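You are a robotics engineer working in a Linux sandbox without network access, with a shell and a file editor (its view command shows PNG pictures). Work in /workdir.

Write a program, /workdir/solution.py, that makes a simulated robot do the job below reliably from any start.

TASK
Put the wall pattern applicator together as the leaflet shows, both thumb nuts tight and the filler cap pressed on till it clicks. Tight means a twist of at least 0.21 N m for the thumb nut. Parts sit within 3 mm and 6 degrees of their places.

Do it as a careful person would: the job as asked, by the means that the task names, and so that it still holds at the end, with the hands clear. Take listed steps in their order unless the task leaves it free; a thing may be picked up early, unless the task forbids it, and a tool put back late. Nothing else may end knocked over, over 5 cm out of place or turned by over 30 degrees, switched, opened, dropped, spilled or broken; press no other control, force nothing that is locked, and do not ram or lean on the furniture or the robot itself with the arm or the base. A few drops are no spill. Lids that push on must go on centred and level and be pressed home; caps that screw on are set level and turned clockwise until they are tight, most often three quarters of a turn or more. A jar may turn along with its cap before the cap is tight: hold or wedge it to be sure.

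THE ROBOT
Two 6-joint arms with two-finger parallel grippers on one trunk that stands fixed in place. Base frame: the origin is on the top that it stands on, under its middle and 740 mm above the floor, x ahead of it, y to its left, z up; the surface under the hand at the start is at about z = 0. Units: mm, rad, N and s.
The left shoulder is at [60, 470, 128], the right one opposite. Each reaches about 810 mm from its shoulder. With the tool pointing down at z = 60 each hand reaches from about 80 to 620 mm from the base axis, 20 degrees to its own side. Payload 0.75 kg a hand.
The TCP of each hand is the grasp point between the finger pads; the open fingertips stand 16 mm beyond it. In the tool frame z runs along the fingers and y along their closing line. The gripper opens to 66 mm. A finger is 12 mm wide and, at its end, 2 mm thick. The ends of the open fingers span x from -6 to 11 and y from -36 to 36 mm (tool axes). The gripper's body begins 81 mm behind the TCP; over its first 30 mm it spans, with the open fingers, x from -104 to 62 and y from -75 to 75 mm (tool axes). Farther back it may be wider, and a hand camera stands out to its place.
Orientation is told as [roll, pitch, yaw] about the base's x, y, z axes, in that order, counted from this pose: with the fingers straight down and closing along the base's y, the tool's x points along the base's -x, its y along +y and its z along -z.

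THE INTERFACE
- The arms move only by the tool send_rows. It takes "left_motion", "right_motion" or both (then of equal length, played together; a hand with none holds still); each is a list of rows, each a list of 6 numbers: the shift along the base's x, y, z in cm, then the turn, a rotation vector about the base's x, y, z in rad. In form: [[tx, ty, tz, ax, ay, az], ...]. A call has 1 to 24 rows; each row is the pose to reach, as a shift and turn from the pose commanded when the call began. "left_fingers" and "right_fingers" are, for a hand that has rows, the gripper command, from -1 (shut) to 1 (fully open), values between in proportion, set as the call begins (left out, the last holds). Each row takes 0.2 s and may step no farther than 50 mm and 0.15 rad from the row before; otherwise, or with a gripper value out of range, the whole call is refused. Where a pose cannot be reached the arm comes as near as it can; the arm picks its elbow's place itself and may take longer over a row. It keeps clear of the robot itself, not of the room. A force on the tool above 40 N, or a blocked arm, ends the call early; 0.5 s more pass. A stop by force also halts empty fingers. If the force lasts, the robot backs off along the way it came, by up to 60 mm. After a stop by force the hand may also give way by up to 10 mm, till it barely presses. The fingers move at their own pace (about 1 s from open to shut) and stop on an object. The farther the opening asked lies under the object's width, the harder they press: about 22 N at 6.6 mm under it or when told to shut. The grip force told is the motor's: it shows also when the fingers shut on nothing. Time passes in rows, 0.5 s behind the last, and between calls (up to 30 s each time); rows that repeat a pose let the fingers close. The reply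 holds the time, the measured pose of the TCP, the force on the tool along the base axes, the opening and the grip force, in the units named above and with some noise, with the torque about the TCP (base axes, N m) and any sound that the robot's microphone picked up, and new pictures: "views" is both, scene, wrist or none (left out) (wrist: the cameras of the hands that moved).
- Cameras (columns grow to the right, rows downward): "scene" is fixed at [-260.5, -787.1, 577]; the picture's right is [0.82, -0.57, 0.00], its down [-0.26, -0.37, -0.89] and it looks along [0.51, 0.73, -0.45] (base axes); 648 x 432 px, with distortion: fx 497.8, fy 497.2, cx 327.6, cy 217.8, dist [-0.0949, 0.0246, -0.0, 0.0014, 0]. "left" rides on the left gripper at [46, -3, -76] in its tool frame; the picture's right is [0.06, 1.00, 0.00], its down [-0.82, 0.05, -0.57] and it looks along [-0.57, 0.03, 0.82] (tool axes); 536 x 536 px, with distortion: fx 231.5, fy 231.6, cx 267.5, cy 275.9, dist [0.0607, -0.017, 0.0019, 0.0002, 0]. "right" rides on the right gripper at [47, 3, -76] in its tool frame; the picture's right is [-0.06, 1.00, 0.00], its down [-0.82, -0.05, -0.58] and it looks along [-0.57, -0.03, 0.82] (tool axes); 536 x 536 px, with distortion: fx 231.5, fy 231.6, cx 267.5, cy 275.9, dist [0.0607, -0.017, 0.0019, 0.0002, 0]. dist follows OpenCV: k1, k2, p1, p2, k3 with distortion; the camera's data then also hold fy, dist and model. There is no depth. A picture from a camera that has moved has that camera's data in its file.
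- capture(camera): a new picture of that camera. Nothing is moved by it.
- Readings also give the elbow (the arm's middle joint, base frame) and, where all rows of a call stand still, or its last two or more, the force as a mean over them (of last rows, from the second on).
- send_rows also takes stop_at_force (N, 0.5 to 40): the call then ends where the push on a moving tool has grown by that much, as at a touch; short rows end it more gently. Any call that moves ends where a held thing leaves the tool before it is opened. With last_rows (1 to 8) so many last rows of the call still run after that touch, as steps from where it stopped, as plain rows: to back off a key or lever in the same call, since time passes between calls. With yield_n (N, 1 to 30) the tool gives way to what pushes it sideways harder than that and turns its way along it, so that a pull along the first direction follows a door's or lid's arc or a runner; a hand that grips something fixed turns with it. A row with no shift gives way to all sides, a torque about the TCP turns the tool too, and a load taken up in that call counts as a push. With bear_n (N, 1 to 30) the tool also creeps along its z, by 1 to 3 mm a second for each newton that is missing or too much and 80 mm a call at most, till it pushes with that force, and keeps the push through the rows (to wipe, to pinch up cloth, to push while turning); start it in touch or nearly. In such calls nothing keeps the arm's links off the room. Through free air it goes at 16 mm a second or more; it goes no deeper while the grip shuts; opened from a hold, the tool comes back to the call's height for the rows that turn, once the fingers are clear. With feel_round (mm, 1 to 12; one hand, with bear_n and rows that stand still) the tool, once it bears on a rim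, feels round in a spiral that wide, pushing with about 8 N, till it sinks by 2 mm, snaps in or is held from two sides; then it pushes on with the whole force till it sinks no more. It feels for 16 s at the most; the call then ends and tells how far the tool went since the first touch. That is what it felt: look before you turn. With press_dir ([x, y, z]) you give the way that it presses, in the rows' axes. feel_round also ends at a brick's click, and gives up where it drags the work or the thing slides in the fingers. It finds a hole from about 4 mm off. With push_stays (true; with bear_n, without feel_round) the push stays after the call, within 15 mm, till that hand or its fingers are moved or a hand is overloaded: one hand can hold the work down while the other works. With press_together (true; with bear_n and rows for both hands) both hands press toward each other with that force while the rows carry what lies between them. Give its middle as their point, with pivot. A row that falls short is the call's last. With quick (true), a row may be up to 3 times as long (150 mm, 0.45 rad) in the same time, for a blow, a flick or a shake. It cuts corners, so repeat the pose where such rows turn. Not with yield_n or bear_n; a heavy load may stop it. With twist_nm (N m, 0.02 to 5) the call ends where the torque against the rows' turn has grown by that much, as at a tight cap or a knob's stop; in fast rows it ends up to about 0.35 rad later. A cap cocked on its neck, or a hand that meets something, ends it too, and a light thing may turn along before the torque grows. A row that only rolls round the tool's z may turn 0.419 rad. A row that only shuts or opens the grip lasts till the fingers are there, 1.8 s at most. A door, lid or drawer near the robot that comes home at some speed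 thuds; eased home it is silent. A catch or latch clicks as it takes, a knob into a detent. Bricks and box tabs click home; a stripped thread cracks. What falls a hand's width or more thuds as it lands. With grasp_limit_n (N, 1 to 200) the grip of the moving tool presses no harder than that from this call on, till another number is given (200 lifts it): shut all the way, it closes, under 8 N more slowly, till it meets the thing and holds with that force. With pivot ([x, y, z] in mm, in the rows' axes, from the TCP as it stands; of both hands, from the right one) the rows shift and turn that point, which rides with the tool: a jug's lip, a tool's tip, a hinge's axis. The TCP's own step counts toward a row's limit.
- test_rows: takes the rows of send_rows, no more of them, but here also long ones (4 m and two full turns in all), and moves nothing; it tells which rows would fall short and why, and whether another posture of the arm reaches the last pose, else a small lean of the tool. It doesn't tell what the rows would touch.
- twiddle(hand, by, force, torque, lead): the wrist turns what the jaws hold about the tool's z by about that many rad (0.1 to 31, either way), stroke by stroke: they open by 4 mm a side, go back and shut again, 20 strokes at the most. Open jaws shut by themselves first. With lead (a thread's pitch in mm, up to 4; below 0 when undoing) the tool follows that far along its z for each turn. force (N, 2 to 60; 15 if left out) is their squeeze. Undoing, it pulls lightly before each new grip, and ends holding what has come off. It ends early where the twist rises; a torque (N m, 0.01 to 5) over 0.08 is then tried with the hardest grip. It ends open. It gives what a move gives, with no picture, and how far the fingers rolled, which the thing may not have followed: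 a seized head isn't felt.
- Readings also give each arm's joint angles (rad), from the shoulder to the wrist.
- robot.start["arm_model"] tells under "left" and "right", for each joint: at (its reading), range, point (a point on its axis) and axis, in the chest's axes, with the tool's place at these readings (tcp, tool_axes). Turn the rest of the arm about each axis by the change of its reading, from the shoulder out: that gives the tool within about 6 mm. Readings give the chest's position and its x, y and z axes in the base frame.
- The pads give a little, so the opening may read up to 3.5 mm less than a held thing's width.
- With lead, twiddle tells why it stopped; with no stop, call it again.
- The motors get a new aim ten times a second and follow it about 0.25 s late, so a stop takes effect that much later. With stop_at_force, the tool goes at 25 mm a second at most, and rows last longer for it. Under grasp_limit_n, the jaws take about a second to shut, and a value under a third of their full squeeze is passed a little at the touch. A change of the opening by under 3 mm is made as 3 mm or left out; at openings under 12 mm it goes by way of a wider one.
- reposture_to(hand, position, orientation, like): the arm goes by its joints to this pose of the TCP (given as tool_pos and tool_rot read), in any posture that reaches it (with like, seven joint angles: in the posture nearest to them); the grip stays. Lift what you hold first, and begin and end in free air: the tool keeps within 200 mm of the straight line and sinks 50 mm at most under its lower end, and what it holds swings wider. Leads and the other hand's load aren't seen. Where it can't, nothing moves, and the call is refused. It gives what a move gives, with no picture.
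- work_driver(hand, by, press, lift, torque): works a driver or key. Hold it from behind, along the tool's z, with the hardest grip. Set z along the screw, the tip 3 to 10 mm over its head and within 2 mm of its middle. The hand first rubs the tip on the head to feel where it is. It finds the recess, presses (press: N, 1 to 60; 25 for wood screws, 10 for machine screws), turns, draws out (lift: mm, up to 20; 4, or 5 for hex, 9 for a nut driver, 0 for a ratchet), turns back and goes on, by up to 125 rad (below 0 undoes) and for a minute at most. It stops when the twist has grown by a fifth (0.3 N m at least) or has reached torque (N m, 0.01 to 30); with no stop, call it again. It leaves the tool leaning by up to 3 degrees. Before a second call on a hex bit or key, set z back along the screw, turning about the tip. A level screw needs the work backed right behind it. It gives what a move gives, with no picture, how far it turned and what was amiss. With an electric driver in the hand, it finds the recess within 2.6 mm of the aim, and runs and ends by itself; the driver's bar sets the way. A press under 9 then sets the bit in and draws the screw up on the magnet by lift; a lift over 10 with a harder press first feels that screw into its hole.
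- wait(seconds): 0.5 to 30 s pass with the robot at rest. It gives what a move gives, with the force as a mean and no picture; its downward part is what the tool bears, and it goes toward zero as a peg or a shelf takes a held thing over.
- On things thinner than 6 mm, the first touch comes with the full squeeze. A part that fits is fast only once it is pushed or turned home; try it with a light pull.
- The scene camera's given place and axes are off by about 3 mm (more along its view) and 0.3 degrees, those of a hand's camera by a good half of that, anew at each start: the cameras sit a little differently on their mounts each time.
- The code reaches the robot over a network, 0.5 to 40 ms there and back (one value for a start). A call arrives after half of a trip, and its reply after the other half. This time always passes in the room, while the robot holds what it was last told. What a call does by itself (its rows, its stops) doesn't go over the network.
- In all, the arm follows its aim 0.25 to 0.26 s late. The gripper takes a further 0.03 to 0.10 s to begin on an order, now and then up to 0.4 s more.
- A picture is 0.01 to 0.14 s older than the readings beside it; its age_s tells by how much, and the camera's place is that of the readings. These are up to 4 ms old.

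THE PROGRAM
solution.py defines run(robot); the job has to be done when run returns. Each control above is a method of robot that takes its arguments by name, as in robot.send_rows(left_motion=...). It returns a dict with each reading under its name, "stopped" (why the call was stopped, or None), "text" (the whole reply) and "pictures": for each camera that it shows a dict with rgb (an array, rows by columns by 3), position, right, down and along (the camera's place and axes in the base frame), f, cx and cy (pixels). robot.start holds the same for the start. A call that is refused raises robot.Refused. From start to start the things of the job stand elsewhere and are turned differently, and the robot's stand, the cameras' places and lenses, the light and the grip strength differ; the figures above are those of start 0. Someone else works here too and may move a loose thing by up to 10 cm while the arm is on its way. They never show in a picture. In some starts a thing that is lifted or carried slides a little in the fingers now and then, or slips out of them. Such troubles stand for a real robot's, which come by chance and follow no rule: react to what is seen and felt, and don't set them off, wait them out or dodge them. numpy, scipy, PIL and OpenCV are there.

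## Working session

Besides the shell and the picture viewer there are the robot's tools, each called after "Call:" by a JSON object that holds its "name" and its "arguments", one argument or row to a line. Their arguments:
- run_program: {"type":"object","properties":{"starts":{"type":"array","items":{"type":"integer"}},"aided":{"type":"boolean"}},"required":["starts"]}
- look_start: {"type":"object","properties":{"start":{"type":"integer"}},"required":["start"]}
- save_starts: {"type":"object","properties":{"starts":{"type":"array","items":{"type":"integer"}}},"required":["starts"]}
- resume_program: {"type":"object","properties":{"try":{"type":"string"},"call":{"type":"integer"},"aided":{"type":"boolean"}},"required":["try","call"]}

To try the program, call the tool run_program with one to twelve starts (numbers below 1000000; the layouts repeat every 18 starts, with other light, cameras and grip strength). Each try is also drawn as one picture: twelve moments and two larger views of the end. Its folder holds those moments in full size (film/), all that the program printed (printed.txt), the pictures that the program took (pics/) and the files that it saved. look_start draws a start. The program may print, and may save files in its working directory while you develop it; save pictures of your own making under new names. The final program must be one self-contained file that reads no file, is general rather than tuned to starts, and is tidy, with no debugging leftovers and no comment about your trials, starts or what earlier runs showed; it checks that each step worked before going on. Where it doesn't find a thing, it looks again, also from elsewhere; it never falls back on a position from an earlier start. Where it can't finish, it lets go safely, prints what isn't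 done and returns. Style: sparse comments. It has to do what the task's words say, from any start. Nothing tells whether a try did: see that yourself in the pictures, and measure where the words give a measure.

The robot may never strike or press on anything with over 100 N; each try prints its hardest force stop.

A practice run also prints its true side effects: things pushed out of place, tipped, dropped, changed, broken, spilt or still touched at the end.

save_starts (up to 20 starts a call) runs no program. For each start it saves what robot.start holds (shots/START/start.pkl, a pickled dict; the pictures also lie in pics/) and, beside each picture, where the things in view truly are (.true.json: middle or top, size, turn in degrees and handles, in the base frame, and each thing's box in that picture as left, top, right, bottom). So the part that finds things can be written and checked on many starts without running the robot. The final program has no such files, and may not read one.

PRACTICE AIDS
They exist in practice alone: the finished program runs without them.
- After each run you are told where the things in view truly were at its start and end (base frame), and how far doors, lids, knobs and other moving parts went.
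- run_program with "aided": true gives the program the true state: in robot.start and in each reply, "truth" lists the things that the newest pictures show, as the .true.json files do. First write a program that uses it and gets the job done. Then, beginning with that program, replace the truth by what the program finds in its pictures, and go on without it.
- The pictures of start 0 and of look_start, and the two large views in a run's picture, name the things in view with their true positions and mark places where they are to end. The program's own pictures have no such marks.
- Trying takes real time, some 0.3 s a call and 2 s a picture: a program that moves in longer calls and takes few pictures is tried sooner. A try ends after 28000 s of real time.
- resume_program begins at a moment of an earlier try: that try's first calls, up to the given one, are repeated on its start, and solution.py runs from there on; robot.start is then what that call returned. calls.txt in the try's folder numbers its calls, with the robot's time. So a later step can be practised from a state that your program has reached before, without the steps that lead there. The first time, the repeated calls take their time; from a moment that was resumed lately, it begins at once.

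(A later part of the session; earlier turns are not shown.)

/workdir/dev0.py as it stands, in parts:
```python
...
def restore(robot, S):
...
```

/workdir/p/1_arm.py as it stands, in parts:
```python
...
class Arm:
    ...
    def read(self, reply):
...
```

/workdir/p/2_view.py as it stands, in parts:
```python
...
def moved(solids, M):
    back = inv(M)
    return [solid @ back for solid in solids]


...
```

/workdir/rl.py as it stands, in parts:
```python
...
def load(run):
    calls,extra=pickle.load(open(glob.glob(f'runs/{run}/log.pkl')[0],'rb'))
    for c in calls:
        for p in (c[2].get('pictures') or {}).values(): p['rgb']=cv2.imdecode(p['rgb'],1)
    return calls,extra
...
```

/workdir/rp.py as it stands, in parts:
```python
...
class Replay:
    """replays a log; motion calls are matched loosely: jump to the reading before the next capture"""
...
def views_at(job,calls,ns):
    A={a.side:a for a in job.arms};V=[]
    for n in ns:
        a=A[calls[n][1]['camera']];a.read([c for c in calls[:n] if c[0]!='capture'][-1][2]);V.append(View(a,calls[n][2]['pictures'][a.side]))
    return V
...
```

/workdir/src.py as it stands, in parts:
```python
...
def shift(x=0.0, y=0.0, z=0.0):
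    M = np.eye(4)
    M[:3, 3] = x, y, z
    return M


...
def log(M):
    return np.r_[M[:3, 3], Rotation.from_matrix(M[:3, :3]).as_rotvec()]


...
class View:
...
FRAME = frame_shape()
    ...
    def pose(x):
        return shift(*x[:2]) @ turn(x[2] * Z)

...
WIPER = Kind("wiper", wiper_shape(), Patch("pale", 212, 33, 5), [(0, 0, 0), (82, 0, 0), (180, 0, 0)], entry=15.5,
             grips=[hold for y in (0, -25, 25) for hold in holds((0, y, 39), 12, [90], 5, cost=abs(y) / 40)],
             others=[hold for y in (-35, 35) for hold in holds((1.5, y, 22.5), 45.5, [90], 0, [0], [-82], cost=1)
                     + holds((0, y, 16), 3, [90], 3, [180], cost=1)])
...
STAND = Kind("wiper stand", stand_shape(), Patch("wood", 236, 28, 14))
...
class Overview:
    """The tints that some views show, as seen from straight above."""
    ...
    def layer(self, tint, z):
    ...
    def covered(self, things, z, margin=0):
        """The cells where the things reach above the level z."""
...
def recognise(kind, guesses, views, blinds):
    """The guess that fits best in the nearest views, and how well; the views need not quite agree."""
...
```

```bash
cd /workdir && sed -n 1,330p p/7_job.py
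```

```text
# ---------------------------------------------------------------- the job

STEPS = [*((BLOCK, shift(x, s * RAIL, 44)) for s in (1, -1) for x in (52, 0, -52)),
         (SPONGE, shift(0, 0, 60.5)), (PATTERN, shift(-52, 0, 60.5)), (SCOOP, shift(52, 0, 60.5)),
         (WIPER, shift(SLOT, 0, 40.5)),
         *((BAR, shift(0, s * RAIL, 70)) for s in (1, -1)),
         *((NUT, shift(STUD, s * RAIL, 80)) for s in (1, -1)),
         (CAP, shift(*NECK, TOP))]
SURVEY = [(-15, 260, 0), (35, 200, 0), (85, 240, 0), (88, 410, 0), (60, 400, 0), (52, 480, 25), (30, 480, 25),
          (25, 400, 0), (5, 440, 25)]
FRAME_VIEWS = [(330, 10, 0, 0), (250, 15, -18, -50), (240, 0, 10, -100), (260, 35, 0, -20),
               (250, 15, 18, 50), (240, 0, -10, 100), (240, 20, 0, 150)]
Move = namedtuple("Move", "cost arm hold end")


def rest_pose(arm):
    return around_shoulder(arm, -25, 210, 300)


class Job:
    def __init__(self, robot):
        self.arms = [Arm(robot, side) for side in SIDE]
        self.parts = [Part(kind) for kind, _ in STEPS] + [Part(STAND)]
        self.frame, self.clutter = None, []
        self.letdowns = []  # where a kind of part seemed to be and was not

    def known(self, *but):
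        return [part for part in self.parts if part.known and part not in but]

    def things(self, *but):
        fixed = [(TRUNK, np.eye(4)), (FRAME, self.frame), (SURROUNDINGS, self.frame)]
        return fixed + [(part.shape, part.pose) for part in self.known(*but)] + [(c, np.eye(4)) for c in self.clutter]

    def blinds(self, *but):
        return [solid for part in self.known(*but) for solid in moved(part.shape.solids, part.pose)]

    # ---- getting to know the place

    def survey(self, arm):
        views = []
        for azimuth, radius, tilt in SURVEY:
            arm.swing(arm.solve(around_shoulder(arm, azimuth, radius, 300, tilt)), opening=66)
            views.append(arm.look())
        arm.swing(arm.solve(rest_pose(arm)))
        return views

    def prepare(self):
        for arm in self.arms:
            arm.swing(arm.solve(rest_pose(arm)), opening=66)
        survey, closer = [], []
        for arm in self.arms:
            survey += self.survey(arm)
            find_mount(arm, survey[-len(SURVEY):])
        for view in survey:
            view.update()
        rough = frame_outline(survey)
        if rough is None:
            raise Trouble("the frame is not to be seen")
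        guesses = [rough @ turn(k * math.pi / 2 * Z) @ shift(-26) for k in range(4)]
        for arm in self.arms:
            for distance, tilt, lean, spin in FRAME_VIEWS:
                q = viewpoint(arm, rough[:3, 3] + TOP * Z, distance, tilt, lean, spin)
                if q is not None:
                    arm.swing(q)
                    closer.append(arm.look())
                    seen = sight_frame(closer[-1], guesses, len(arm.sightings) < 3)
                    if seen is not None:
                        self.frame = calibrate(self.arms, seen if self.frame is None else self.frame)
                        guesses = [self.frame]
            arm.swing(arm.solve(rest_pose(arm)))
            arm.parked = True
            if len(arm.sightings) < 3:
                raise Trouble("the frame is not recognised")
        for view in survey:
            view.update()
            if view.shows(apply(self.frame, FRAME.points)).mean() > 0.5:
                sight_frame(view, guesses, False)
        self.frame = calibrate(self.arms, self.frame)
        for view in survey + closer:
            view.update()
        self.take_stock(Overview(survey + closer))

    def take_stock(self, overview):
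        for kind in SPONGE, PATTERN, SCOOP, STAND, WIPER, BAR, CAP, NUT, BLOCK:
            self.identify([part for part in self.parts if part.kind is kind and not part.known], overview)
        self.clutter = overview.clutter(self.things())

    def identify(self, missing, overview, raised=()):
        """Gives the missing parts, all of one kind, the likeliest poses that no known part explains."""
        if not missing:
            return
        kind, blinds = missing[0].kind, moved(FRAME.solids, self.frame)
        found = candidates(kind, len(missing), overview, (*kind.lifts, *raised), self.things(), blinds)
        for stand in self.known():
            if kind is WIPER and stand.kind is STAND:
                score, pose = recognise(kind, [stand.pose @ shift(z=5.5) @ kind.rests[0]], overview.views, blinds)
                found.append((score + 0.15, pose))
        found = [(merit - 0.15 * sum(k is kind and norm(at - M[:3, 3]) < 20 for k, at in self.letdowns), M)
                 for merit, M in found]
        for merit, pose in sorted(found, key=lambda pair: -pair[0]):
            others = [part for part in self.known() if part.kind is not STAND or kind is not WIPER]
            if missing and merit > 0.62 and not any(Part(kind, pose).meets(other) for other in others):
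                part, *missing = missing
                part.pose, part.known = pose, True
                trace_log("found", kind.name, merit, part.middle, pose[2, :3], truth_near(part.middle))
                for shape in self.clutter:
                    shape.cloud = shape.cloud[norm(shape.cloud - part.middle, axis=1) > part.shape.radius + 12]

    def seek(self, part):
        """Looks for a part round where it last was, then all over the table."""
        heights = (20, 45, 60, 85)
        if part.pose is not None:
            point, views = part.middle * [1, 1, 0], []
            arm = min(self.arms, key=lambda arm: norm(point - shoulder(arm.side)))
            for distance, tilt, lean, spin in (320, 0, 0, 0), (280, 10, -15, -70), (280, 10, 15, 70):
                q = viewpoint(arm, point, distance, tilt, lean, spin)
                if q is not None and room(arm.tool(q), 66, self.things()) > 20:
                    self.travel(arm, arm.tool(q), opening=66)
                    views.append(arm.look())
            if views:
                self.identify([part], Overview(views, point[:2], (240, 240)), heights)
        if not part.known:
            for arm in self.arms:
                self.park(arm)
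            self.identify([part], Overview([view for arm in self.arms for view in self.survey(arm)]), heights)
        if not part.known:
            part.pose = None
            raise Trouble("it is nowhere to be seen")

    # ---- moving about

    def aloft(self, arm, tool, height):
        """The pose above this one, with hand and load at that height, drawn in as the reach needs it."""
        points = [*finger_corners(arm.width), PALM_CORNERS]
        if arm.load:
            points.append(apply(arm.held, arm.load.shape.cloud))
        M = shift(z=max(0, height - apply(tool, np.concatenate(points))[:, 2].min())) @ tool
        inward = -turn(heading(arm, tool[:3, 3]) * Z)[:3, 0]
        for back in range(0, 200, 8):
            for way in inward, -inward:
                if arm.solve(shift(*back * way) @ M, 0.05) is not None:
                    return shift(*back * way) @ M
        raise Trouble("out of reach")

    def route(self, arm, goal):
        things = self.things(arm.load) + [(OTHER_HAND, other.tool()) for other in self.arms if other is not arm]
        for height in 108, 150, 210, 280:
            up, over = self.aloft(arm, arm.tool(), height), self.aloft(arm, goal, height)
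            first, last = arm.solve(up, 0.05), arm.solve(over, 0.05)
            for inward in 0, 0.3, 0.6:
                via = (first + last) / 2 + inward * np.array([0, -1, 1, 0, 0, 0])
                across = arm.arc(first, via)[:-2] + arm.arc(via, last) if inward else arm.arc(first, last)
                if all(self.clear(arm, arm.tool(q), things) for q in across):
                    return arm.straight(arm.tool(), up)[:-2] + across[:-1] + arm.straight(over, goal)
        raise Trouble("no clear way")

    def clear(self, arm, tool, things):
        if room(tool, arm.width, things) < 5:
            return False
        if arm.load:
            points = apply(tool @ arm.held, arm.load.shape.cloud[::5])
            return all(clearance(shape.solids, apply(inv(M), points)) > 9 for shape, M in things)
        return True

    def park(self, arm):
        if not arm.parked:
            arm.follow(self.route(arm, rest_pose(arm)))
            arm.parked = True

    def travel(self, arm, goal, **options):
        for other in self.arms:
            if other is not arm and not other.load:
                self.park(other)
        path = self.route(arm, goal)
        arm.parked = False
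        arm.follow(path, **options)

    # ---- planning

    def moves(self, choice, ends):
        """Every way of either arm to use one of these holds at one of these poses, easiest first."""
        tools = [(hold, end, end @ hold.pose) for hold in choice for end in ends]
        found = [Move(cost + hold.cost, arm, hold, end) for hold, end, tool in tools
                 if tool[2, 2] < -0.55 and abs(tool[2, 1]) < 0.65
                 for arm in self.arms if (cost := strain(arm, tool)) is not None]
        return sorted(found, key=lambda move: move.cost)

    def roomy(self, part, move, seated=False):
        tool, things = move.end @ move.hold.pose, self.things(part)
        if seated:
            return passable(shift(z=part.kind.loose) @ tool, move.hold.width + 3, things, 0.5)
        return passable(tool, move.hold.width + 8, things, 1.0)

    def takes(self, part):
        """The moves that could pick the part up; an arm that is already there keeps its way."""
        found = []
        for move in self.moves(part.kind.holds, [part.pose]):
            distance, angle = apart(move.arm.tool(), part.pose @ move.hold.pose)
            found.append(move._replace(cost=move.cost + min(0.5, distance / 1000 + angle)))
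        return sorted(found, key=lambda move: move.cost)

    def straight_in(self, part, takes, puts):
        """The easiest move that both picks the part up and seats it, or None."""
        take = {(move.arm, id(move.hold)): move for move in takes}
        pairs = [(take[put.arm, id(put.hold)], put) for put in puts if (put.arm, id(put.hold)) in take]
        blocked = set()
        for first, put in sorted(pairs, key=lambda pair: pair[0].cost + pair[1].cost):
            if first.cost + put.cost - put.hold.cost < 5.5 and id(put.hold) not in blocked:
                if not self.roomy(part, first):
                    blocked.add(id(put.hold))
                elif self.roomy(part, put, True):
                    return put
        return None

    def some(self, part, moves, count, seated=False):
        return list(itertools.islice((move for move in moves if self.roomy(part, move, seated)), count))

    def relay(self, part, takes, puts):
        """The move to a free spot from which the part is easier to seat, turning it upright on the way."""
        def usable(hold, rest):
            tool = rest @ hold.pose
            return tool[2, 2] < -0.55 and abs(tool[2, 1]) < 0.55 and room(tool, hold.width + 8, []) > 1

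        kind, spots = part.kind, self.spots(part)
        for level, rest in enumerate(kind.steady):
            if level and rest[2, 2] < part.pose[2, 2] - 0.5:
                break
            firsts = self.some(part, (move for move in takes if usable(move.hold, rest)), 10)
            seconds = self.some(part, puts, 6, True) if level == 0 else [
                Move(hold.cost, arm, hold, None) for hold in kind.holds for arm in self.arms if usable(hold, rest)
                and any(usable(hold, other) for other in kind.steady if other[2, 2] > rest[2, 2] + 0.5)][:12]
            options = []
            for spot, yaw in itertools.product(spots if firsts else [], range(0, 360, 30)):
                pose = shift(*spot) @ turn(yaw * DEG * Z) @ rest
                both = [[move._replace(cost=move.cost + cost, end=pose) for move in moves
                         if (cost := strain(move.arm, pose @ move.hold.pose)) is not None] for moves in (firsts, seconds)]
                if all(both):
                    options.append([min(moves, key=lambda move: move.cost) for moves in both])
            for leave, fetch in sorted(options, key=lambda pair: pair[0].cost + pair[1].cost):
                if self.roomy(part, leave) and self.roomy(part, fetch):
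                    return leave
        raise Trouble("there is no way to hold it")

    def meeting(self, part, takes, puts):
        """The moves of the two arms that pass the wiper from one to the other."""
        takes, puts, options = self.some(part, takes, 8), self.some(part, puts, 24, True), []
        pairs = [(take, put) for take in takes for put in puts if take.arm is not put.arm
                 and abs(apply(take.hold.pose, 12 * Z)[1] - apply(put.hold.pose, 12 * Z)[1]) > 50
                 and room(shift(z=500) @ take.hold.pose, 66, [(OTHER_HAND, shift(z=500) @ put.hold.pose)]) > 10]
        for (take, put), spot, yaw, roll in itertools.product(pairs[:12], self.spots(part, 0)[:6], range(0, 360, 20),
                                                              (-90, -45, 45, 90)):
            pose = shift(*spot, 160) @ turn(yaw * DEG * Z) @ turn(roll * DEG * Y)
            costs = [strain(move.arm, pose @ move.hold.pose) for move in (take, put)]
            if None not in costs:
                options.append((take.cost + put.cost + sum(costs) + 2 * max(costs), pose, take, put))
        for _, pose, take, put in sorted(options, key=lambda option: option[0]):
            if all(room(pose @ move.hold.pose, 66, self.things(part)) > 20 for move in (take, put)):
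                return take._replace(end=pose), put
        raise Trouble("there is no way to hold it")

    def spots(self, part, margin=25):
        """Free places on the table that lie well within both arms' reach."""
        cloud = np.concatenate([apply(M, shape.cloud) for shape, M in self.things(part)])
        cloud = cloud[(cloud[:, 2] < 120) & (cloud[:, 2] > (0 if margin else 50)), :2]
        grid = [np.array(p, float) for p in itertools.product(range(80, 460, 20), range(-340, 341, 20))]
        grid.sort(key=lambda p: norm(p - (60, 0)) + 0.5 * abs(p[1]))
        spots = []
        for p in grid:
            if all(norm(p - other) > 50 for other in spots) and norm(cloud - p, axis=1).min() > part.shape.radius + margin:
                spots.append(p)
        return spots[:16]

    # ---- handling

    def sight(self, arm, part, tool):
        """Measures the part from two places on the way down to it."""
        sides = ((50, 30), (50, -30), (50, 0)) if part.kind.long else ((0, 60), (0, -60), (50, 0), (-50, 0))
        places = [shift(z=65) @ tool @ shift(x, y, -15) for x, y in (*sides, (0, 0))]
        aside = [M for M in places if arm.solve(M) is not None and room(M, 66, self.things()) > 15]
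        views = []
        for M in aside[:1] + [shift(z=35) @ tool]:
            if views:
                arm.line(M)
            else:
                self.travel(arm, M, opening=66)
            views.append(arm.look())
        found = measure(part, views, self.blinds(part))
        trace_log("pick", part, views[-1], found, log(inv(part.pose) @ found.pose))
        if found.score < 0.55:
            part.known = False
            self.letdowns.append((part.kind, part.pose[:3, 3]))
            raise Trouble("it is not where it was")
        part.pose = found.pose

    def pick(self, arm, part, hold, way=None):
        tool = part.pose @ hold.pose
        way = way_out(tool) if way is None else way
        openings = [min(66, hold.width + more) for more in (16, 12, 8)]
        opening = max(openings, key=lambda w: min(4, round(room(tool, w, self.things(part)), 1)))
        above = (apply(part.pose, part.shape.cloud) @ way).max() - apply(tool, 16.6 * Z) @ way
        above = min(above, 24) + 3 if opening < hold.width + 16 else 12
        arm.line(shift(*(above + 5) * way) @ tool, 10, opening=opening)
        miss = arm.align(shift(*above * way) @ tool, 12 * Z, 0.8)
        edgewise = hold.width > 40 and part.kind is WIPER  # the thin blade is caught only with the tips on the table
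        arm.slide(-(above + miss @ way + 5 * edgewise) * way)
        if edgewise:
            arm.relax()
        arm.grip(0)
        trace_log("gripped", arm.width, arm.squeeze, log(inv(tool) @ arm.tool()))
        if not hold.width - 4 < arm.width < hold.width + 2:
            arm.grip(opening)
            raise Trouble("the grip missed")
        slip = log(shift(z=-12) @ inv(arm.tool()) @ tool @ shift(z=12)) * [1, 0, 1, 0, 1, 0]
        arm.load, arm.hold, arm.held = part, hold, shift(z=12) @ exp(slip) @ shift(z=-12) @ inv(hold.pose)

    def see_load(self, arm, view):
        """Measures how the part sits in the fingers."""
        part, pads = arm.load, view.tool @ shift(2, 0, 11)
        options = dict(blinds=moved(FRAME.solids, self.frame), axes=pads)
        guess = view.tool @ arm.held
        found = fit(part.shape, guess, [view], [0.4, 0.2, 0.4, 0.006, 0.015, 0.006], (3, 2, 1.5), **options)
        if found.score < 0.8 or part.kind.long:
            swing = 0.04 if part.kind.long else 0.15
            slides = [pads @ shift(x, 0, z) @ turn(k * swing * Y) @ inv(pads) @ guess
                      for x in (-3, 0, 3) for z in (-3, 0, 3) for k in range(-2, 3)]
            other = best_fit(part.shape, slides, [view], [2, 0.2, 2, 0.006, 0.1, 0.006], **options)
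            trace_log("slide?", part, view, other, log(inv(pads) @ other.pose @ inv(guess) @ pads))
            if other.score > found.score + 0.12:
```

```bash
cd /workdir && sed -n 331,580p p/7_job.py; cat p/8_run.py dev0.py build.py rl.py rp.py sh.py t1.py
```

```text
                found = other
        trace_log("load", part, view, found, log(inv(pads) @ found.pose @ inv(guess) @ pads))
        arm.held = inv(view.tool) @ found.pose
        part.pose = found.pose

    def see_frame(self, view):
        found = fit(FRAME, self.frame, [view], [1.5, 1.5, 1.5, 0.004, 0.004, 0.004], blinds=self.blinds(),
                    axes=placed(np.eye(4), view.tool[:3, 3]))
        trace_log("frame", None, view, found, log(inv(view.tool) @ found.pose @ inv(self.frame) @ view.tool))
        return found.pose

    def release(self, arm, gap, way=None):
        arm.load = None
        arm.grip(arm.hold.width + gap)
        arm.withdraw(30, way)

    def put_down(self, arm, pose):
        part = arm.load
        self.travel(arm, shift(z=20) @ pose @ inv(arm.held))
        self.see_load(arm, arm.look())
        arm.line(shift(z=8) @ pose @ inv(arm.held), 10)
        for _ in range(6):
            before = part.pose[2, 3]
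            arm.slide(-2.5 * Z)
            if before - part.pose[2, 3] < 1.2 and part.pose[2, 3] - pose[2, 3] < 4:
                break
        trace_log("put", part.pose[:3, 3] - pose[:3, 3], arm.force)
        arm.relax()
        self.release(arm, 12)
        part.pose = placed(pose, part.pose[:3, 3])

    def hand_over(self, giver, pose, taker, hold):
        part = giver.load
        self.travel(giver, pose @ inv(giver.held))
        self.see_load(giver, giver.look())
        tool = part.pose @ hold.pose
        self.travel(taker, tool @ shift(30, 0, -90), opening=66)
        views = [taker.look()]
        taker.line(tool @ shift(z=-35))
        views.append(taker.look())
        guesses = [part.pose @ shift(x, y, z) for x, y, z in itertools.product((-4, 0, 4), repeat=3)]
        found = best_fit(part.shape, guesses, views, [4, 4, 4, 0.03, 0.1, 0.03], axes=part.pose @ shift(z=30),
                         blinds=moved(finger_solids(giver.width), giver.tool()))
        trace_log("offered", part, views[-1], found, log(inv(part.pose) @ found.pose))
        if found.score > 0.5:
            part.pose = found.pose
        self.pick(taker, part, hold, -(part.pose @ hold.pose)[:3, 2])
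        giver.load = None
        giver.grip(66)
        giver.withdraw(60, -giver.tool()[:3, 2])
        taker.withdraw(30, -taker.tool()[:3, 2])

    def fetch(self, part, seat):
        """Takes the part in a grip that suits its seat; returns the arm and the seat as turned for that grip."""
        puts = self.moves(part.kind.grips, [self.frame @ seat @ twin for twin in part.kind.twins])
        sighted = None
        for _ in range(14):
            if not part.known:
                self.seek(part)
            takes = self.takes(part)
            move = put = self.straight_in(part, takes, puts)
            if put is None and part.kind is WIPER:
                move, put = self.meeting(part, takes, puts)
            elif put is None:
                move = self.relay(part, takes, puts)
            tool = part.pose @ move.hold.pose
            trace_log("plan", part.kind.name, move is put, move.arm.side, move.cost, tool[2, :3], move.end[:3, 3], move.end[2, :3])
            distance, angle = apart(move.arm.tool(), tool)
            if sighted is not move.arm or distance > 60 or angle > 0.6:
                self.sight(move.arm, part, tool)
                sighted = move.arm
                continue
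            self.pick(move.arm, part, move.hold)
            move.arm.withdraw(25)
            if put is None:
                self.put_down(move.arm, move.end)
                sighted = None
                continue
            if put is not move:
                self.hand_over(move.arm, move.end, put.arm, put.hold)
            return put.arm, inv(self.frame) @ put.end
        raise Trouble("there is no way to bring it")

    # ---- putting parts in

    def line_up(self, arm, seat):
        """Brings the load above its seat and returns that seat as seen from there."""
        height = arm.load.kind.entry
        self.travel(arm, shift(z=height + 14) @ self.frame @ seat @ inv(arm.held))
        view = arm.look()
        self.see_load(arm, view)
        goal = self.see_frame(view) @ seat
        arm.line(shift(z=height + 7) @ goal @ inv(arm.held), 10)
        return goal

    def insert(self, arm, seat):
        """Gets the load started in its seat and returns where that seat is."""
        part, entry = arm.load, arm.load.kind.entry
        for k, offset in enumerate([(0, 0), (0, 0), (1.3, 0), (-1.3, 0), (0, 1.3), (0, -1.3)]):
            if k % 3 == 0:
                goal = self.line_up(arm, seat)
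            miss = arm.align(shift(*offset, entry + 2.5) @ goal @ inv(arm.held), arm.held[:3, 3],
                             angle=min(0.02, 0.5 / part.shape.radius))
            trace_log("aligned", miss, log(inv(goal) @ part.pose)[3:] / DEG)
            arm.slide(-(7.5 + miss[2]) * Z)
            trace_log("entered", log(inv(goal) @ part.pose) * [1, 1, 1, 57, 57, 57], arm.force)
            if part.pose[2, 3] - goal[2, 3] > entry - 2.5 and part.kind in (WIPER, BAR):
                self.feel(arm, goal)
            if part.pose[2, 3] - goal[2, 3] < entry - 2.5:
                return goal
            arm.line(shift(z=entry + 7) @ goal @ inv(arm.held), 10)
        raise Trouble("it does not go in")

    def feel(self, arm, goal):
        """Rubs the load on the rim of its seat until it drops in."""
        arm.send([arm.command] * 2, bear_n=6, feel_round=4, press_dir=[0, 0, -1])
        trace_log("felt", log(inv(goal) @ arm.load.pose) * [1, 1, 1, 57, 57, 57], arm.force, say(arm))

    def sink(self, arm, goal):
        part = arm.load
        arm.slide((goal[2, 3] + part.kind.loose - part.pose[2, 3]) * Z)
        trace_log("sunk", log(inv(goal) @ part.pose) * [1, 1, 1, 57, 57, 57], arm.force)
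        if part.kind in (SPONGE, PATTERN, SCOOP):  # a collar may rest on the frame's wall
            start = shift(z=-2) @ goal @ inv(arm.held)
            arm.follow([arm.solve(shift(*y * goal[:3, 1]) @ start, 0.07) for y in (0, 1, 2, 3, 3, 1, -1, -2, -3, -3, -1, 0, 0)])
            trace_log("rubbed", log(inv(goal) @ part.pose) * [1, 1, 1, 57, 57, 57], arm.force)
        for _ in range(2):
            if part.pose[2, 3] - goal[2, 3] > part.kind.loose + 1.5:
                arm.slide(-3 * Z)
                trace_log("more", log(inv(goal) @ part.pose) * [1, 1, 1, 57, 57, 57], arm.force)
        arm.relax()

    def screw_down(self, arm, goal):
        """Runs the nut down its stud stroke by stroke and tightens it."""
        nut, width, way = arm.load, arm.hold.width, SIDE[arm.side]
        arm.slide(-5 * Z)
        arm.load, nut.pose, turned = None, goal, 0
        for _ in range(14):
            start = arm.q[5]
            try:
                arm.roll(2.7 - way * start, 0.4 if turned < 27 else 0.23, twist_nm=0.15)
            except Trouble:
                if "torque" not in str(arm.stopped):
                    raise
            met, turned = arm.stopped, turned + abs(arm.q[5] - start)
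            trace_log("stroke", turned, apply(inv(goal) @ arm.tool(), 16.6 * Z), arm.width, arm.twist, met)
            if met or turned < 6:
                arm.relax()
            arm.grip(width + 12)
            arm.roll(-2.7 - way * arm.q[5], 0.4)
            if met or norm(apply(inv(goal) @ arm.tool(), 16.6 * Z)[:2]) > 2:
                upright = placed(turn(np.cross(arm.tool()[:3, 2], -Z)) @ arm.tool(), goal[:3, 3] + 25 * Z)
                arm.align(upright, 12 * Z, 0.7)
            arm.grip(0)
            if arm.width < width - 4:
                raise Trouble("the nut is not between the fingers")
            if met and self.tighten(arm):
                return
        raise Trouble("the nut does not get tight")

    def tighten(self, arm):
        """Winds the wrist up against the nut; tells whether the nut took the whole twist."""
        for _ in range(10):
            arm.send([arm.command @ turn(0.015 * Z)] * 3)
            trace_log("twist", arm.twist, arm.q[5] * 1e3)
            if arm.twist > 0.4:
                arm.relax()
                return True
        return False

    def press_home(self, arm, cap, goal):
        """Presses on the middle of the cap with the shut fingertips until it clicks."""
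        top, azimuth = goal[:3, 3] + 18 * Z, heading(arm, goal[:3, 3])
        ways = [placed(outward(azimuth, tilt * DEG), top) @ shift(*-FINGER[1]) for tilt in (15, 25, 35)]
        tool = next((M for M in ways if (cost := strain(arm, M)) is not None and cost < 2), ways[-1])
        self.travel(arm, shift(z=20) @ tool, opening=0)
        arm.align(shift(z=5) @ tool, FINGER[1])
        arm.slide(-7 * Z)
        try:
            while "heard" not in arm.text and arm.force[2] < 37 and apply(arm.tool(), FINGER[1])[2] > top[2] - 9:
                arm.play([arm.aim() + arm.spring(FINGER[1], -4 * Z)] * 3)
                trace_log("press", apply(arm.tool(), FINGER[1]) - top, arm.force, say(arm))
        except Trouble:
            pass
        clicked = "snap" in arm.text or "click" in arm.text
        arm.relax()
        arm.withdraw(35)
        arm.grip(66)
        return clicked

    def check(self, arm, part, seat):
        """Looks whether the part sits in its seat."""
        view = arm.look()
        goal = self.see_frame(view) @ seat
        blinds = moved(FRAME.solids, self.frame) + self.blinds(part)
        found = best_fit(part.shape, [shift(z=z) @ goal for z in (0, 3, 6)], [view], [0.6, 0.6, 4, 0.03, 0.03, 0.02],
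                         blinds=blinds)
        trace_log("seen", part, view, found, log(inv(goal) @ found.pose))
        trace_log("truth", truth_near(part.middle))
        part.pose = self.frame @ seat

    def seat(self, part, seat):
        arm, seat = self.fetch(part, seat)
        goal = self.insert(arm, seat)
        if part.kind is NUT:
            self.screw_down(arm, goal)
        else:
            self.sink(arm, goal)
        self.release(arm, 6)
        if part.kind is CAP and not any(self.press_home(arm, part, goal) for _ in range(3)):
            raise Trouble("it does not click")
        self.check(arm, part, seat)
        part.seated = True

    def mount(self, kind, seat):
        """Puts a part of that kind into the seat, trying again after a mishap."""
        point = apply(self.frame @ seat, (0, 0, 0))
        for attempt in range(8):
            loose = [part for part in self.parts if part.kind is kind and not part.seated]
            part = min(loose, key=lambda part: (part.known, norm(part.middle - point) if part.known else 0))
            try:
                return self.seat(part, seat)
            except Trouble as trouble:
                trace_log("TROUBLE", kind.name, trouble)
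                if attempt == 7:
                    raise
                self.empty_hands()

    def empty_hands(self):
        """Backs the hands out and sets down what they hold."""
        for arm in self.arms:
            try:
                if not arm.parked:
                    arm.relax()
                    if not arm.load:
                        arm.grip(min(66, arm.width + 8))
                    arm.withdraw(35)
                if arm.load:
                    self.set_aside(arm)
            except Trouble as trouble:
                trace_log("TROUBLE in empty_hands", trouble)

    def set_aside(self, arm):
        part = arm.load
        rest = max(part.kind.rests, key=lambda M: -(M @ inv(arm.held))[2, 2] + 0.3 * M[2, 2])
        ends = [shift(*spot) @ turn(yaw * DEG * Z) @ rest for spot in self.spots(part) for yaw in range(0, 360, 30)]
        for move in self.some(part, (move for move in self.moves([arm.hold], ends) if move.arm is arm), 1):
            self.put_down(arm, move.end)


def run(robot):
    job, done = Job(robot), 0
    try:
        job.prepare()
        for kind, seat in STEPS:
            job.mount(kind, seat)
            done += 1
    except Trouble as trouble:
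        print(f"Stopped: {trouble}. Not done:", ", ".join(kind.name for kind, _ in STEPS[done:]))
        job.empty_hands()
    for arm in job.arms:
        if job.frame is not None:
            job.park(arm)


import pickle, traceback
np.set_printoptions(precision=2, suppress=True, linewidth=170)
class Tap:
    """records every call"""
    def __init__(s, robot):
        s.r = robot; s.start = robot.start; s.Refused = robot.Refused; s.calls = [('start', {}, s.strip(robot.start))]
    def strip(s, d):
        d = dict(d)
        if d.get('pictures'): d['pictures'] = {k: {**v, 'rgb': cv2.imencode('.png', v['rgb'])[1]} for k, v in d['pictures'].items()}
        return d
    def __getattr__(s, name):
        def f(**kw):
            r = getattr(s.r, name)(**kw); s.calls.append((name, kw, s.strip(r))); return r
        return f
LOG = []; TAP = [None]; TXT = []; SNAPS = {}
def trace_log(tag, *a):
    n = len(TAP[0].calls) - 1 if TAP[0] else 0
    if len(a) > 2 and isinstance(a[1], View):
        part, v, f = a[:3]
        LOG.append((n, tag, part.kind.name if part else 'frame', v.arm.side, v.tool, v.pose, v.width, f.pose))
        a = (part.kind.name if part else '', 'score %.2f/%d' % (f.score, f.count), *[x * [1, 1, 1, 57.3, 57.3, 57.3] for x in a[3:]])
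    TXT.append(' '.join([str(n), tag] + [('%.2f' % x if isinstance(x, float) else str(x)) for x in a]))
KINDS = {'bearing block': BLOCK, 'keeper bar': BAR, 'paint wiper': WIPER, 'thumb nut': NUT, 'filler cap': CAP, 'pattern roller': PATTERN, 'sponge roller': SPONGE, 'scoop roller': SCOOP}
def say(arm): return [l for l in arm.text.split('\n') if not l.startswith(('left_', 'right_', 'chest', 'left j', 'right j', 't:'))]
def truth_near(point):
    T = [c[2]['truth'] for c in TAP[0].calls if 'truth' in c[2]][-32:] if TAP[0] else []
    for some in T[::-1]:
        t = min(some, key=lambda t: norm(np.array(t['centre']) - point), default=None)
        if t and norm(np.array(t['centre']) - point) < 25: return '%s %s yaw %s tilt %s' % (t['name'], t['centre'], t['yaw'], t['tilt'])
def snapshot(job):
    return dict(frame=job.frame.tolist(), parts=[(None if p.pose is None else p.pose.tolist(), p.known, p.seated) for p in job.parts],
                arms=[dict(fix=a.fix.tolist(), mount=a.mount.tolist(), command=a.command.tolist(), parked=a.parked) for a in job.arms],
                clutter=[c.cloud.astype(int).tolist() for c in job.clutter])
def restore(robot, S):
    job = Job.__new__(Job); job.frame = np.array(S['frame']); job.arms = []; job.letdowns = []; job.clutter = []
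    job.parts = [Part(kind) for kind, _ in STEPS] + [Part(STAND)]
    for p, (M, known, seated) in zip(job.parts, S['parts']): p.pose, p.known, p.seated = None if M is None else np.array(M), known, seated
    for c in S['clutter']:
        if c: job.clutter.append(Shape(1)); job.clutter[-1].cloud = np.array(c, float)
    for side, A in zip(SIDE, S['arms']):
        a = Arm.__new__(Arm); a.robot, a.side = robot, side; a.read(robot.start); a.checks = 2; a.sightings = []; a.load = a.hold = a.held = None
        a.fix, a.mount, a.command, a.parked = np.array(A['fix']), np.array(A['mount']), np.array(A['command']), A['parked']; job.arms.append(a)
    return job
_mount = Job.mount
def mount(job, kind, seat):
    C = TAP[0].calls; n = max(k for k, c in enumerate(C) if c[0] != 'capture'); step = next(k for k, s in enumerate(STEPS) if s[1] is seat)
    SNAPS[step] = dict(snapshot(job), call=n, step=step); trace_log('STEP', step, kind.name, 't', C[n][2]['t'])
    return _mount(job, kind, seat)
Job.mount = mount
def logged(main):
    def run(robot):
        robot = TAP[0] = Tap(robot)
        try: main(robot)
        except Exception: trace_log('CRASH', traceback.format_exc())
        finally: open('log.txt', 'w').write('\n'.join(TXT) + '\n'); pickle.dump((robot.calls, (LOG, SNAPS)), open('log.pkl', 'wb'))
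    return run
run = logged(run)
import sys,glob
s=''.join(open(f).read() for f in sorted(glob.glob('p/*.py')))
open('src.py','w').write(s)
for f in sys.argv[1:]: s+=open(f).read()
open('solution.py','w').write(s)
compile(s,'solution.py','exec')
import pickle,cv2,numpy as np,glob
from mont import mont
np.set_printoptions(precision=2,suppress=True,linewidth=190)
def load(run):
    calls,extra=pickle.load(open(glob.glob(f'runs/{run}/log.pkl')[0],'rb'))
    for c in calls:
        for p in (c[2].get('pictures') or {}).values(): p['rgb']=cv2.imdecode(p['rgb'],1)
    return calls,extra
def pictures(calls): return [(i,c[1]['camera'],c[2]['pictures'][c[1]['camera']]) for i,c in enumerate(calls) if c[0]=='capture']
from rl import *
import src,time,os
exec(open('dev0.py').read(),src.__dict__)
from src import *
class Replay:
    """replays a log; motion calls are matched loosely: jump to the reading before the next capture"""
    Refused=KeyError
    def __init__(s,calls): s.calls=calls[:1];s.all=calls;s.start=calls[0][2];s.n=0
    def nextcap(s): return next((n for n in range(s.n+1,len(s.all)) if s.all[n][0]=='capture'),len(s.all))
    def send_rows(s,**kw):
        side='left' if 'left_motion' in kw else 'right';n=s.nextcap()
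        return [c for c in s.all[:n] if c[0]!='capture'][-1][2]
    def capture(s,**kw):
        s.n=s.nextcap();s.calls=s.all[:s.n+1];assert s.all[s.n][1]==kw;return s.all[s.n][2]
def views_at(job,calls,ns):
    A={a.side:a for a in job.arms};V=[]
    for n in ns:
        a=A[calls[n][1]['camera']];a.read([c for c in calls[:n] if c[0]!='capture'][-1][2]);V.append(View(a,calls[n][2]['pictures'][a.side]))
    return V
def job_at(run,step):
    calls,(LOG,S)=load(run);r=Replay(calls);r.start=calls[S[step]['call']][2];return restore(r,S[step]),calls,LOG
"""show logged fits: python3 sh.py run n1 n2 ... [-c cols] [-r radius]"""
from rl import *
import src,sys
from src import *
KN={k.name:k.shape for k in vars(src).values() if isinstance(k,Kind)};KN['frame']=FRAME
class FA: pass
def mkview(calls,LOG,n):
    p=list(calls[n][2]['pictures'].values())[0];es=[e for e in LOG if e[0]==n]
    a=FA();a.q=np.zeros(6);a.width=es[0][6] if es else 66;T=es[0][4] if es else np.eye(4);a.tool=lambda q:T;a.mount=inv(T)@es[0][5] if es else np.eye(4)
    return View(a,p),es
def show(run,ns,r=130,cols=3,sz=600,gam=.7,plain=False,centre=None):
    calls,(LOG,_)=load(run);ims=[]
    for n in ns:
        while calls[n][0]!='capture': n-=1
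        v,es=mkview(calls,LOG,n);c=np.array([268,215.]);pts=[]
        for e in es:
            p=trace(v,KN[e[2]],e[7],())[1];pts.append(p)
            if e[2]!='frame' and len(p): c=(p.min(0)+p.max(0))/2
        if centre is not None: c=np.array(centre,float)
        sc=sz/(2*r);A=np.array([[sc,0,sz/2-c[0]*sc],[0,sc,sz/2-c[1]*sc]])
        im=cv2.warpAffine((255*(v.rgb[:,:,::-1]/255)**gam).astype('u1'),A,(sz,sz),flags=cv2.INTER_CUBIC)
        for p,col in zip(pts,[(0,0,255),(255,0,255),(255,255,0)]*5):
            for q in (p*sc+A[:,2]) if not plain else []: cv2.circle(im,tuple(np.round(q*16).astype(int)),18,col,-1,cv2.LINE_AA,4)
        ims.append(im)
    mont(ims,'v/a.png',cols,labels=[str(n) for n in ns])
if __name__=='__main__':
    import argparse;P=argparse.ArgumentParser();P.add_argument('run');P.add_argument('n',type=int,nargs='+');P.add_argument('-r',type=int,default=130);P.add_argument('-c',type=int,default=3);P.add_argument('-s',type=int,default=500);P.add_argument('-p',action='store_true')
    a=P.parse_args();show(a.run,a.n,a.r,a.c,a.s,plain=a.p)
# offline: stock-taking on the survey runs -> v/stock_<run>.pkl
from rp import *
import sys
run=sys.argv[1];calls,_=load(run);r=src.TAP[0]=Replay(calls);job=Job(r);t=time.time();job.prepare()
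pickle.dump((snapshot(job),calls[-1][2]),open(f'v/stock_{run}.pkl','wb'))
bad=[l for l in src.TXT if 'None' in l and 'stand' not in l]
print(run[-3:],'%ds'%(time.time()-t),'unknown',[p.kind.name for p in job.parts if not p.known],bad,[l[9:50] for l in src.TXT if 'found wiper 0' in l or 'found wiper 1' in l],sum(len(c.cloud) for c in job.clutter),[(p.kind.name,p.pose[2,2].round(1)) for p in job.parts if p.known and p.pose[2,2]<.95])
```

View /workdir/start0/pics/000_scene.png

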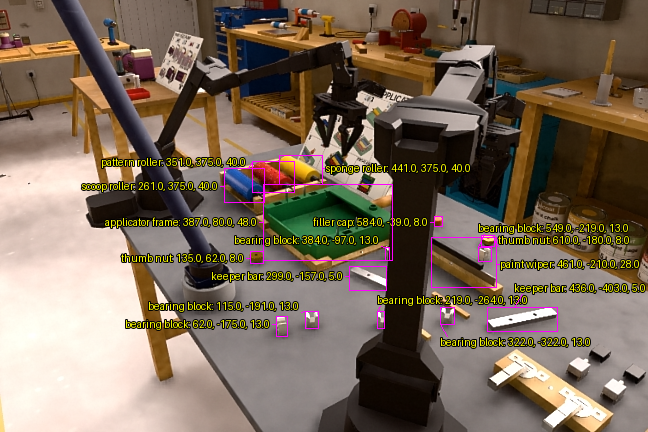

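```bash
cd /workdir && ls v | head -80; ls runs; ls shots | head -30; cat mont.py; nproc; free -g
```

```text
022_start100.pkl
022_start101.pkl
022_start102.pkl
022_start103.pkl
022_start104.pkl
022_start105.pkl
022_start106.pkl
022_start107.pkl
022_start108.pkl
023_start109.pkl
023_start110.pkl
023_start111.pkl
023_start112.pkl
023_start113.pkl
023_start114.pkl
023_start115.pkl
023_start116.pkl
023_start117.pkl
a.png
b.png
c.png
d.png
det_022_start100.pkl
det_022_start101.pkl
det_022_start102.pkl
det_022_start103.pkl
det_022_start104.pkl
det_022_start105.pkl
det_022_start106.pkl
det_022_start107.pkl
det_022_start108.pkl
det_023_start109.pkl
det_023_start110.pkl
det_023_start111.pkl
det_023_start112.pkl
det_023_start113.pkl
det_023_start114.pkl
det_023_start115.pkl
det_023_start116.pkl
det_023_start117.pkl
stock_022_start100.pkl
stock_022_start101.pkl
stock_022_start102.pkl
stock_022_start103.pkl
stock_022_start104.pkl
stock_022_start105.pkl
stock_022_start106.pkl
stock_022_start107.pkl
stock_022_start108.pkl
stock_023_start109.pkl
stock_023_start110.pkl
stock_023_start111.pkl
stock_023_start112.pkl
stock_023_start113.pkl
stock_023_start114.pkl
stock_023_start115.pkl
stock_023_start116.pkl
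stock_023_start117.pkl
002_start1
003_start0
004_start0
005_start1
005_start12
005_start9
006_start0
006_start13
007_start0
007_start9
008_start0
009_start0
010_start0
011_start0
011_start3
011_start9
012_start9
013_start0
014_start0
014_start9
015_start0
015_start10
015_start2
016_start2
017_start0
018_start0
019_start0
020_start0
021_start0
022_start100
022_start101
022_start102
022_start103
022_start104
022_start105
022_start106
022_start107
022_start108
023_start109
023_start110
023_start111
023_start112
023_start113
023_start114
023_start115
023_start116
023_start117
0
1
10
11
12
13
14
15
16
17
2
3
4
5
6
7
8
9
import sys,cv2,numpy as np
def mont(files,out,cols=3,scale=1.0,labels=None):
    ims=[cv2.imread(f) if isinstance(f,str) else f for f in files]
    h=max(i.shape[0] for i in ims); w=max(i.shape[1] for i in ims)
    rows=(len(ims)+cols-1)//cols
    M=np.zeros((rows*h,cols*w,3),np.uint8)
    for k,i in enumerate(ims):
        i=i.copy()
        lab=labels[k] if labels else (files[k][-28:] if isinstance(files[k],str) else str(k))
        cv2.putText(i,lab,(3,14),0,0.45,(0,255,255),1)
        M[(k//cols)*h:(k//cols)*h+i.shape[0],(k%cols)*w:(k%cols)*w+i.shape[1]]=i
    if scale!=1: M=cv2.resize(M,None,fx=scale,fy=scale,interpolation=cv2.INTER_AREA if scale<1 else cv2.INTER_CUBIC)
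    cv2.imwrite(out,M)
if __name__=='__main__':
    mont(sys.argv[4:],sys.argv[1],int(sys.argv[2]),float(sys.argv[3]))
2
               total        used        free      shared  buff/cache   available
Mem:               3           0           3           0           0           3
Swap:              0           0           0
```

```bash
cd /workdir && python3 build.py dev0.py && cat > t4.py <<'E'
from rp import *
import glob
for f in sorted(glob.glob('v/stock_*.pkl')):
    run=f[8:-4];S,last=pickle.load(open(f,'rb'))
    calls,_=pickle.load(open(f'runs/{run}/log.pkl','rb'))
    T={}
    for c in calls:
        for t in c[2].get('truth',[]): T[t['name'],tuple(np.round(np.array(t['centre'])/10))]=t
    w=[t for t in T.values() if 'wiper' in t['name']]
    P=S['parts'];wi=P[9];st=P[-1]
    def s(p): 
        if p[0] is None: return None
        M=np.array(p[0]);return M[:3,3].round(1),round(math.degrees(math.atan2(M[1,0],M[0,0])),1),M[2,2].round(2)
    print(run[-3:],s(wi),s(st),[(t['name'],t['centre'],t['yaw'],t['tilt']) for t in w][:2])
E
python3 t4.py 2>&1 | tail -20
```

```text
100 (array([ 461.9, -210.4,    5.5]), 179.9, np.float64(1.0)) (array([ 461.5, -209.4,   -0. ]), 90.0, np.float64(1.0)) [('paint wiper', [461.0, -210.0, 28.0], -90.0, 2)]
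101 (array([ 409.1, -159.9,    5.5]), 179.5, np.float64(1.0)) (array([ 407.7, -159.8,   -0. ]), 89.6, np.float64(1.0)) [('paint wiper', [411.0, -160.0, 28.0], -90.0, 2)]
102 (array([ 467.9, -207.9,    5.5]), -179.9, np.float64(1.0)) (array([ 466.5, -207.7,   -0. ]), 90.8, np.float64(1.0)) [('paint wiper', [461.0, -210.0, 28.0], -90.0, 2)]
103 (array([ 371.7, -182.1,    1.6]), 172.1, np.float64(0.14)) (array([ 455.5, -210.6,   -0. ]), 90.2, np.float64(1.0)) [('paint wiper', [399.0, -183.0, 5.0], 83.0, 81)]
104 (array([ 460. , -214.8,    5.5]), 179.3, np.float64(1.0)) (array([ 459.5, -214.2,   -0. ]), 89.7, np.float64(1.0)) [('paint wiper', [461.0, -210.0, 28.0], -90.0, 2)]
105 (array([ 467.9, -209.3,    5.5]), 179.7, np.float64(1.0)) (array([ 466.6, -209.4,   -0. ]), 90.1, np.float64(1.0)) [('paint wiper', [461.0, -210.0, 28.0], -90.0, 2)]
106 (array([ 232. , -324. ,    1.5]), -90.2, np.float64(0.14)) (array([ 463.4, -107.2,    0. ]), 90.8, np.float64(1.0)) [('paint wiper', [225.0, -301.0, 5.0], 180.0, 81)]
107 (array([ 452.5, -316.3,    5.5]), 179.0, np.float64(1.0)) (array([ 451.3, -316.2,   -0. ]), 89.0, np.float64(1.0)) [('paint wiper', [461.0, -310.0, 28.0], -90.0, 2)]
108 None (array([ 454.2, -213.6,   -0. ]), 89.8, np.float64(1.0)) [('paint wiper', [461.0, -210.0, 28.0], -90.0, 2)]
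109 (array([ 573.1, -302.2,    1.4]), -41.7, np.float64(0.14)) (array([ 455.1, -263. ,   -0.1]), 90.0, np.float64(1.0)) [('paint wiper', [563.0, -281.0, 5.0], -135.0, 81)]
110 (array([ 460.8, -314.9,    5.6]), 178.8, np.float64(1.0)) (array([ 459.7, -314.8,    0. ]), 88.9, np.float64(1.0)) [('paint wiper', [461.0, -310.0, 28.0], -90.0, 2)]
111 (array([540.4, -93.6,   1.5]), -1.6, np.float64(0.14)) (array([ 408.6, -205.9,    0. ]), 90.2, np.float64(1.0)) [('paint wiper', [519.0, -100.0, 5.0], -86.0, 81)]
112 (array([ 453.2, -210.6,    5.5]), -179.9, np.float64(1.0)) (array([ 452.6, -210.1,   -0. ]), 90.0, np.float64(1.0)) [('paint wiper', [461.0, -210.0, 28.0], -90.0, 2)]
113 (array([ 457.9, -212.7,    5.4]), 179.7, np.float64(1.0)) (array([ 458.2, -211.5,   -0. ]), 90.1, np.float64(1.0)) [('paint wiper', [461.0, -210.0, 28.0], -90.0, 2)]
114 (array([ 552.2, -175.7,    1.5]), -165.9, np.float64(0.14)) (array([ 406.8, -263.5,    0. ]), 89.8, np.float64(1.0)) [('paint wiper', [578.0, -166.0, 5.0], 103.0, 81)]
115 (array([ 336.3, -209.6,    1.6]), -176.4, np.float64(0.13)) (array([ 409.9, -160.3,   -0. ]), 89.6, np.float64(1.0)) [('paint wiper', [360.0, -207.0, 5.0], -88.0, 81)]
116 (array([ 542.9, -277.4,    1.4]), 152.2, np.float64(0.14)) (array([ 464.6, -211.9,   -0. ]), 90.0, np.float64(1.0)) [('paint wiper', [561.0, -281.0, 5.0], -111.0, 81)]
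117 (array([ 449.2, -317.9,    1.6]), -172.1, np.float64(0.14)) (array([ 404.9, -360.7,   -0. ]), 89.8, np.float64(1.0)) [('paint wiper', [478.0, -314.0, 5.0], 98.0, 81)]
```

```bash
cd /workdir && cat cache.py; cat > t5.py <<'E'
from rp import *
import sys,glob
for f in sorted(glob.glob('v/stock_*.pkl')):
    run=f[8:-4];S,last=pickle.load(open(f,'rb'));calls,_=load(run);r=Replay(calls);job=restore(r,S)
    V=views_at(job,calls,[n for n,c in enumerate(calls) if c[0]=='capture'])
    st=job.parts[-1];b=moved(FRAME.solids,job.frame)
    out=[]
    for bl in b,b+moved(STAND.shape.solids,st.pose):
        out.append(recognise(WIPER,[st.pose@shift(z=5.5)@WIPER.rests[0]],V,bl)[0])
    o=Overview(V,st.pose[:2,3],(140,140))
    c=o.covered([(WIPER.shape,st.pose@shift(z=5.5)@WIPER.rests[0])],40)
    w=job.parts[9]
    print(run[-3:],'flat' if w.known and w.pose[2,2]<.5 else 'up  ',np.round(out,2),[ (t,round(float(o.layer(t,50)[c].mean()),2)) for t in ('bare','pale','wood')])
E
python3 t5.py 2>&1 | tail -20
```

```text
"""python3 cache.py run.. -> v/<run>.pkl ; get(run) -> job, views, truth"""
from rp import *
import sys,glob
def alltruth(calls):
    T=[]
    for c in calls:
        for t in c[2].get('truth',[]):
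            if not any(t['name']==u['name'] and norm(np.array(t['centre'])-u['centre'])<5 for u in T): T.append(t)
    return T
def get(run):
    job,V,T=pickle.load(open(f'v/{run}.pkl','rb'))
    out=[]
    for side,q,width,pic in V:
        a=[a for a in job.arms if a.side==side][0];a.q,a.width=q,width
        out.append(View(a,{**pic,'rgb':cv2.imdecode(pic['rgb'],1)}))
    return job,out,T
RUNS=[os.path.basename(p) for p in sorted(glob.glob('runs/02[23]_start*'))]
if __name__=='__main__':
  for run in sys.argv[1:]:
    job,V,calls=prepared(run);job.robot=None
    for a in job.arms: a.robot=None
    pics=[p for _,_,p in pictures(calls)]
    pickle.dump((job,[(v.arm.side,v.q,v.width,{**p,'rgb':cv2.imencode('.png',p['rgb'])[1]}) for v,p in zip(V,pics)],alltruth(calls)),open(f'v/{run}.pkl','wb'))
100 up   [0.68 0.8 ] [('bare', 0.66), ('pale', 0.06), ('wood', 0.04)]
101 up   [0.73 0.76] [('bare', 0.59), ('pale', 0.03), ('wood', 0.12)]
102 up   [0.56 0.74] [('bare', 0.55), ('pale', 0.01), ('wood', 0.05)]
103 flat [0.58 0.52] [('bare', 0.36), ('pale', 0.09), ('wood', 0.52)]
104 up   [0.59 0.73] [('bare', 0.59), ('pale', 0.01), ('wood', 0.09)]
105 up   [0.58 0.72] [('bare', 0.63), ('pale', 0.04), ('wood', 0.06)]
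106 flat [0.46 0.43] [('bare', 0.4), ('pale', 0.1), ('wood', 0.48)]
107 up   [0.65 0.65] [('bare', 0.56), ('pale', 0.01), ('wood', 0.06)]
108 up   [0.46 0.64] [('bare', 0.54), ('pale', 0.02), ('wood', 0.1)]
109 flat [0.5  0.54] [('bare', 0.38), ('pale', 0.11), ('wood', 0.44)]
110 up   [0.6  0.73] [('bare', 0.49), ('pale', 0.0), ('wood', 0.05)]
111 flat [0.5  0.55] [('bare', 0.37), ('pale', 0.08), ('wood', 0.52)]
112 up   [0.56 0.72] [('bare', 0.63), ('pale', 0.01), ('wood', 0.07)]
113 up   [0.52 0.7 ] [('bare', 0.47), ('pale', 0.03), ('wood', 0.08)]
114 flat [0.5  0.54] [('bare', 0.39), ('pale', 0.1), ('wood', 0.48)]
115 flat [0.52 0.58] [('bare', 0.36), ('pale', 0.1), ('wood', 0.52)]
116 flat [0.47 0.49] [('bare', 0.43), ('pale', 0.23), ('wood', 0.29)]
117 flat [0.51 0.49] [('bare', 0.29), ('pale', 0.11), ('wood', 0.57)]
```

```bash
cd /workdir && python3 - <<'E'
import re
s=open('p/7_job.py').read()
old="""                score, pose = recognise(kind, [stand.pose @ shift(z=5.5) @ kind.rests[0]], overview.views, blinds)
"""
new="""                score, pose = recognise(kind, [stand.pose @ shift(z=5.5) @ kind.rests[0]], overview.views,
                                        blinds + moved(stand.shape.solids, stand.pose))
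"""
assert old in s
open('p/7_job.py','w').write(s.replace(old,new))
E
python3 build.py dev0.py; (ls -d runs/02[23]_start* | xargs -n1 basename | xargs -P2 -n1 python3 t1.py) 2>&1 | sort | tail -20
```

```text
100 28s unknown [] [] ['wiper 0.95 [ 463.31 -210.04   28.01] [ 0.'] 11268 []
101 29s unknown [] [] ['wiper 0.91 [ 409.18 -163.41   27.99] [-0.'] 15802 []
102 28s unknown [] [] ['wiper 0.89 [ 468.02 -207.87   28.02] [0.0'] 12966 []
103 28s unknown [] [] ['wiper 0.75 [ 393.83 -184.45    4.61] [0.9'] 13733 [('wiper', np.float64(0.1))]
104 29s unknown [] [] ['wiper 0.88 [ 461.25 -214.71   28.01] [ 0.'] 12097 [('keeper bar', np.float64(0.9))]
105 29s unknown [] [] ['wiper 0.87 [ 467.77 -209.36   27.99] [-0.'] 12290 []
106 31s unknown [] [] ['wiper 0.93 [ 231.49 -301.77    4.68] [0.9'] 14410 [('wiper', np.float64(0.1))]
107 29s unknown [] [] ['wiper 0.80 [ 452.   -316.18   27.97] [ 0.'] 12046 []
108 31s unknown [] [] ['wiper 0.79 [ 456.85 -214.34   28.02] [ 0.'] 12260 []
109 32s unknown [] [] ['wiper 0.88 [ 557.32 -286.41    4.52] [ 0.'] 11243 [('wiper', np.float64(0.1))]
110 32s unknown [] [] ['wiper 0.88 [ 460.53 -314.97   28.04] [ 0.'] 14477 []
111 32s unknown [] [] ['wiper 1.02 [518.18 -95.25   4.72] [0.99 0'] 15146 [('wiper', np.float64(0.1))]
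112 33s unknown [] [] ['wiper 0.87 [ 454.32 -210.2    28.  ] [ 0.'] 13376 []
113 32s unknown [] [] ['wiper 0.85 [ 459.77 -211.94   27.97] [0. '] 12579 [('keeper bar', np.float64(0.9))]
114 31s unknown [] [] ['wiper 0.89 [ 573.93 -170.73    4.66] [ 0.'] 18551 [('wiper', np.float64(0.1))]
115 31s unknown [] [] ['wiper 0.83 [ 358.57 -209.01    4.64] [ 0.'] 16289 [('wiper', np.float64(0.1))]
116 30s unknown [] [] ['wiper 0.91 [ 563.92 -284.9     4.49] [0.9'] 10468 [('wiper', np.float64(0.1))]
117 29s unknown [] [] ['wiper 0.98 [ 471.29 -314.99    4.71] [ 0.'] 16666 [('wiper', np.float64(0.1))]
```

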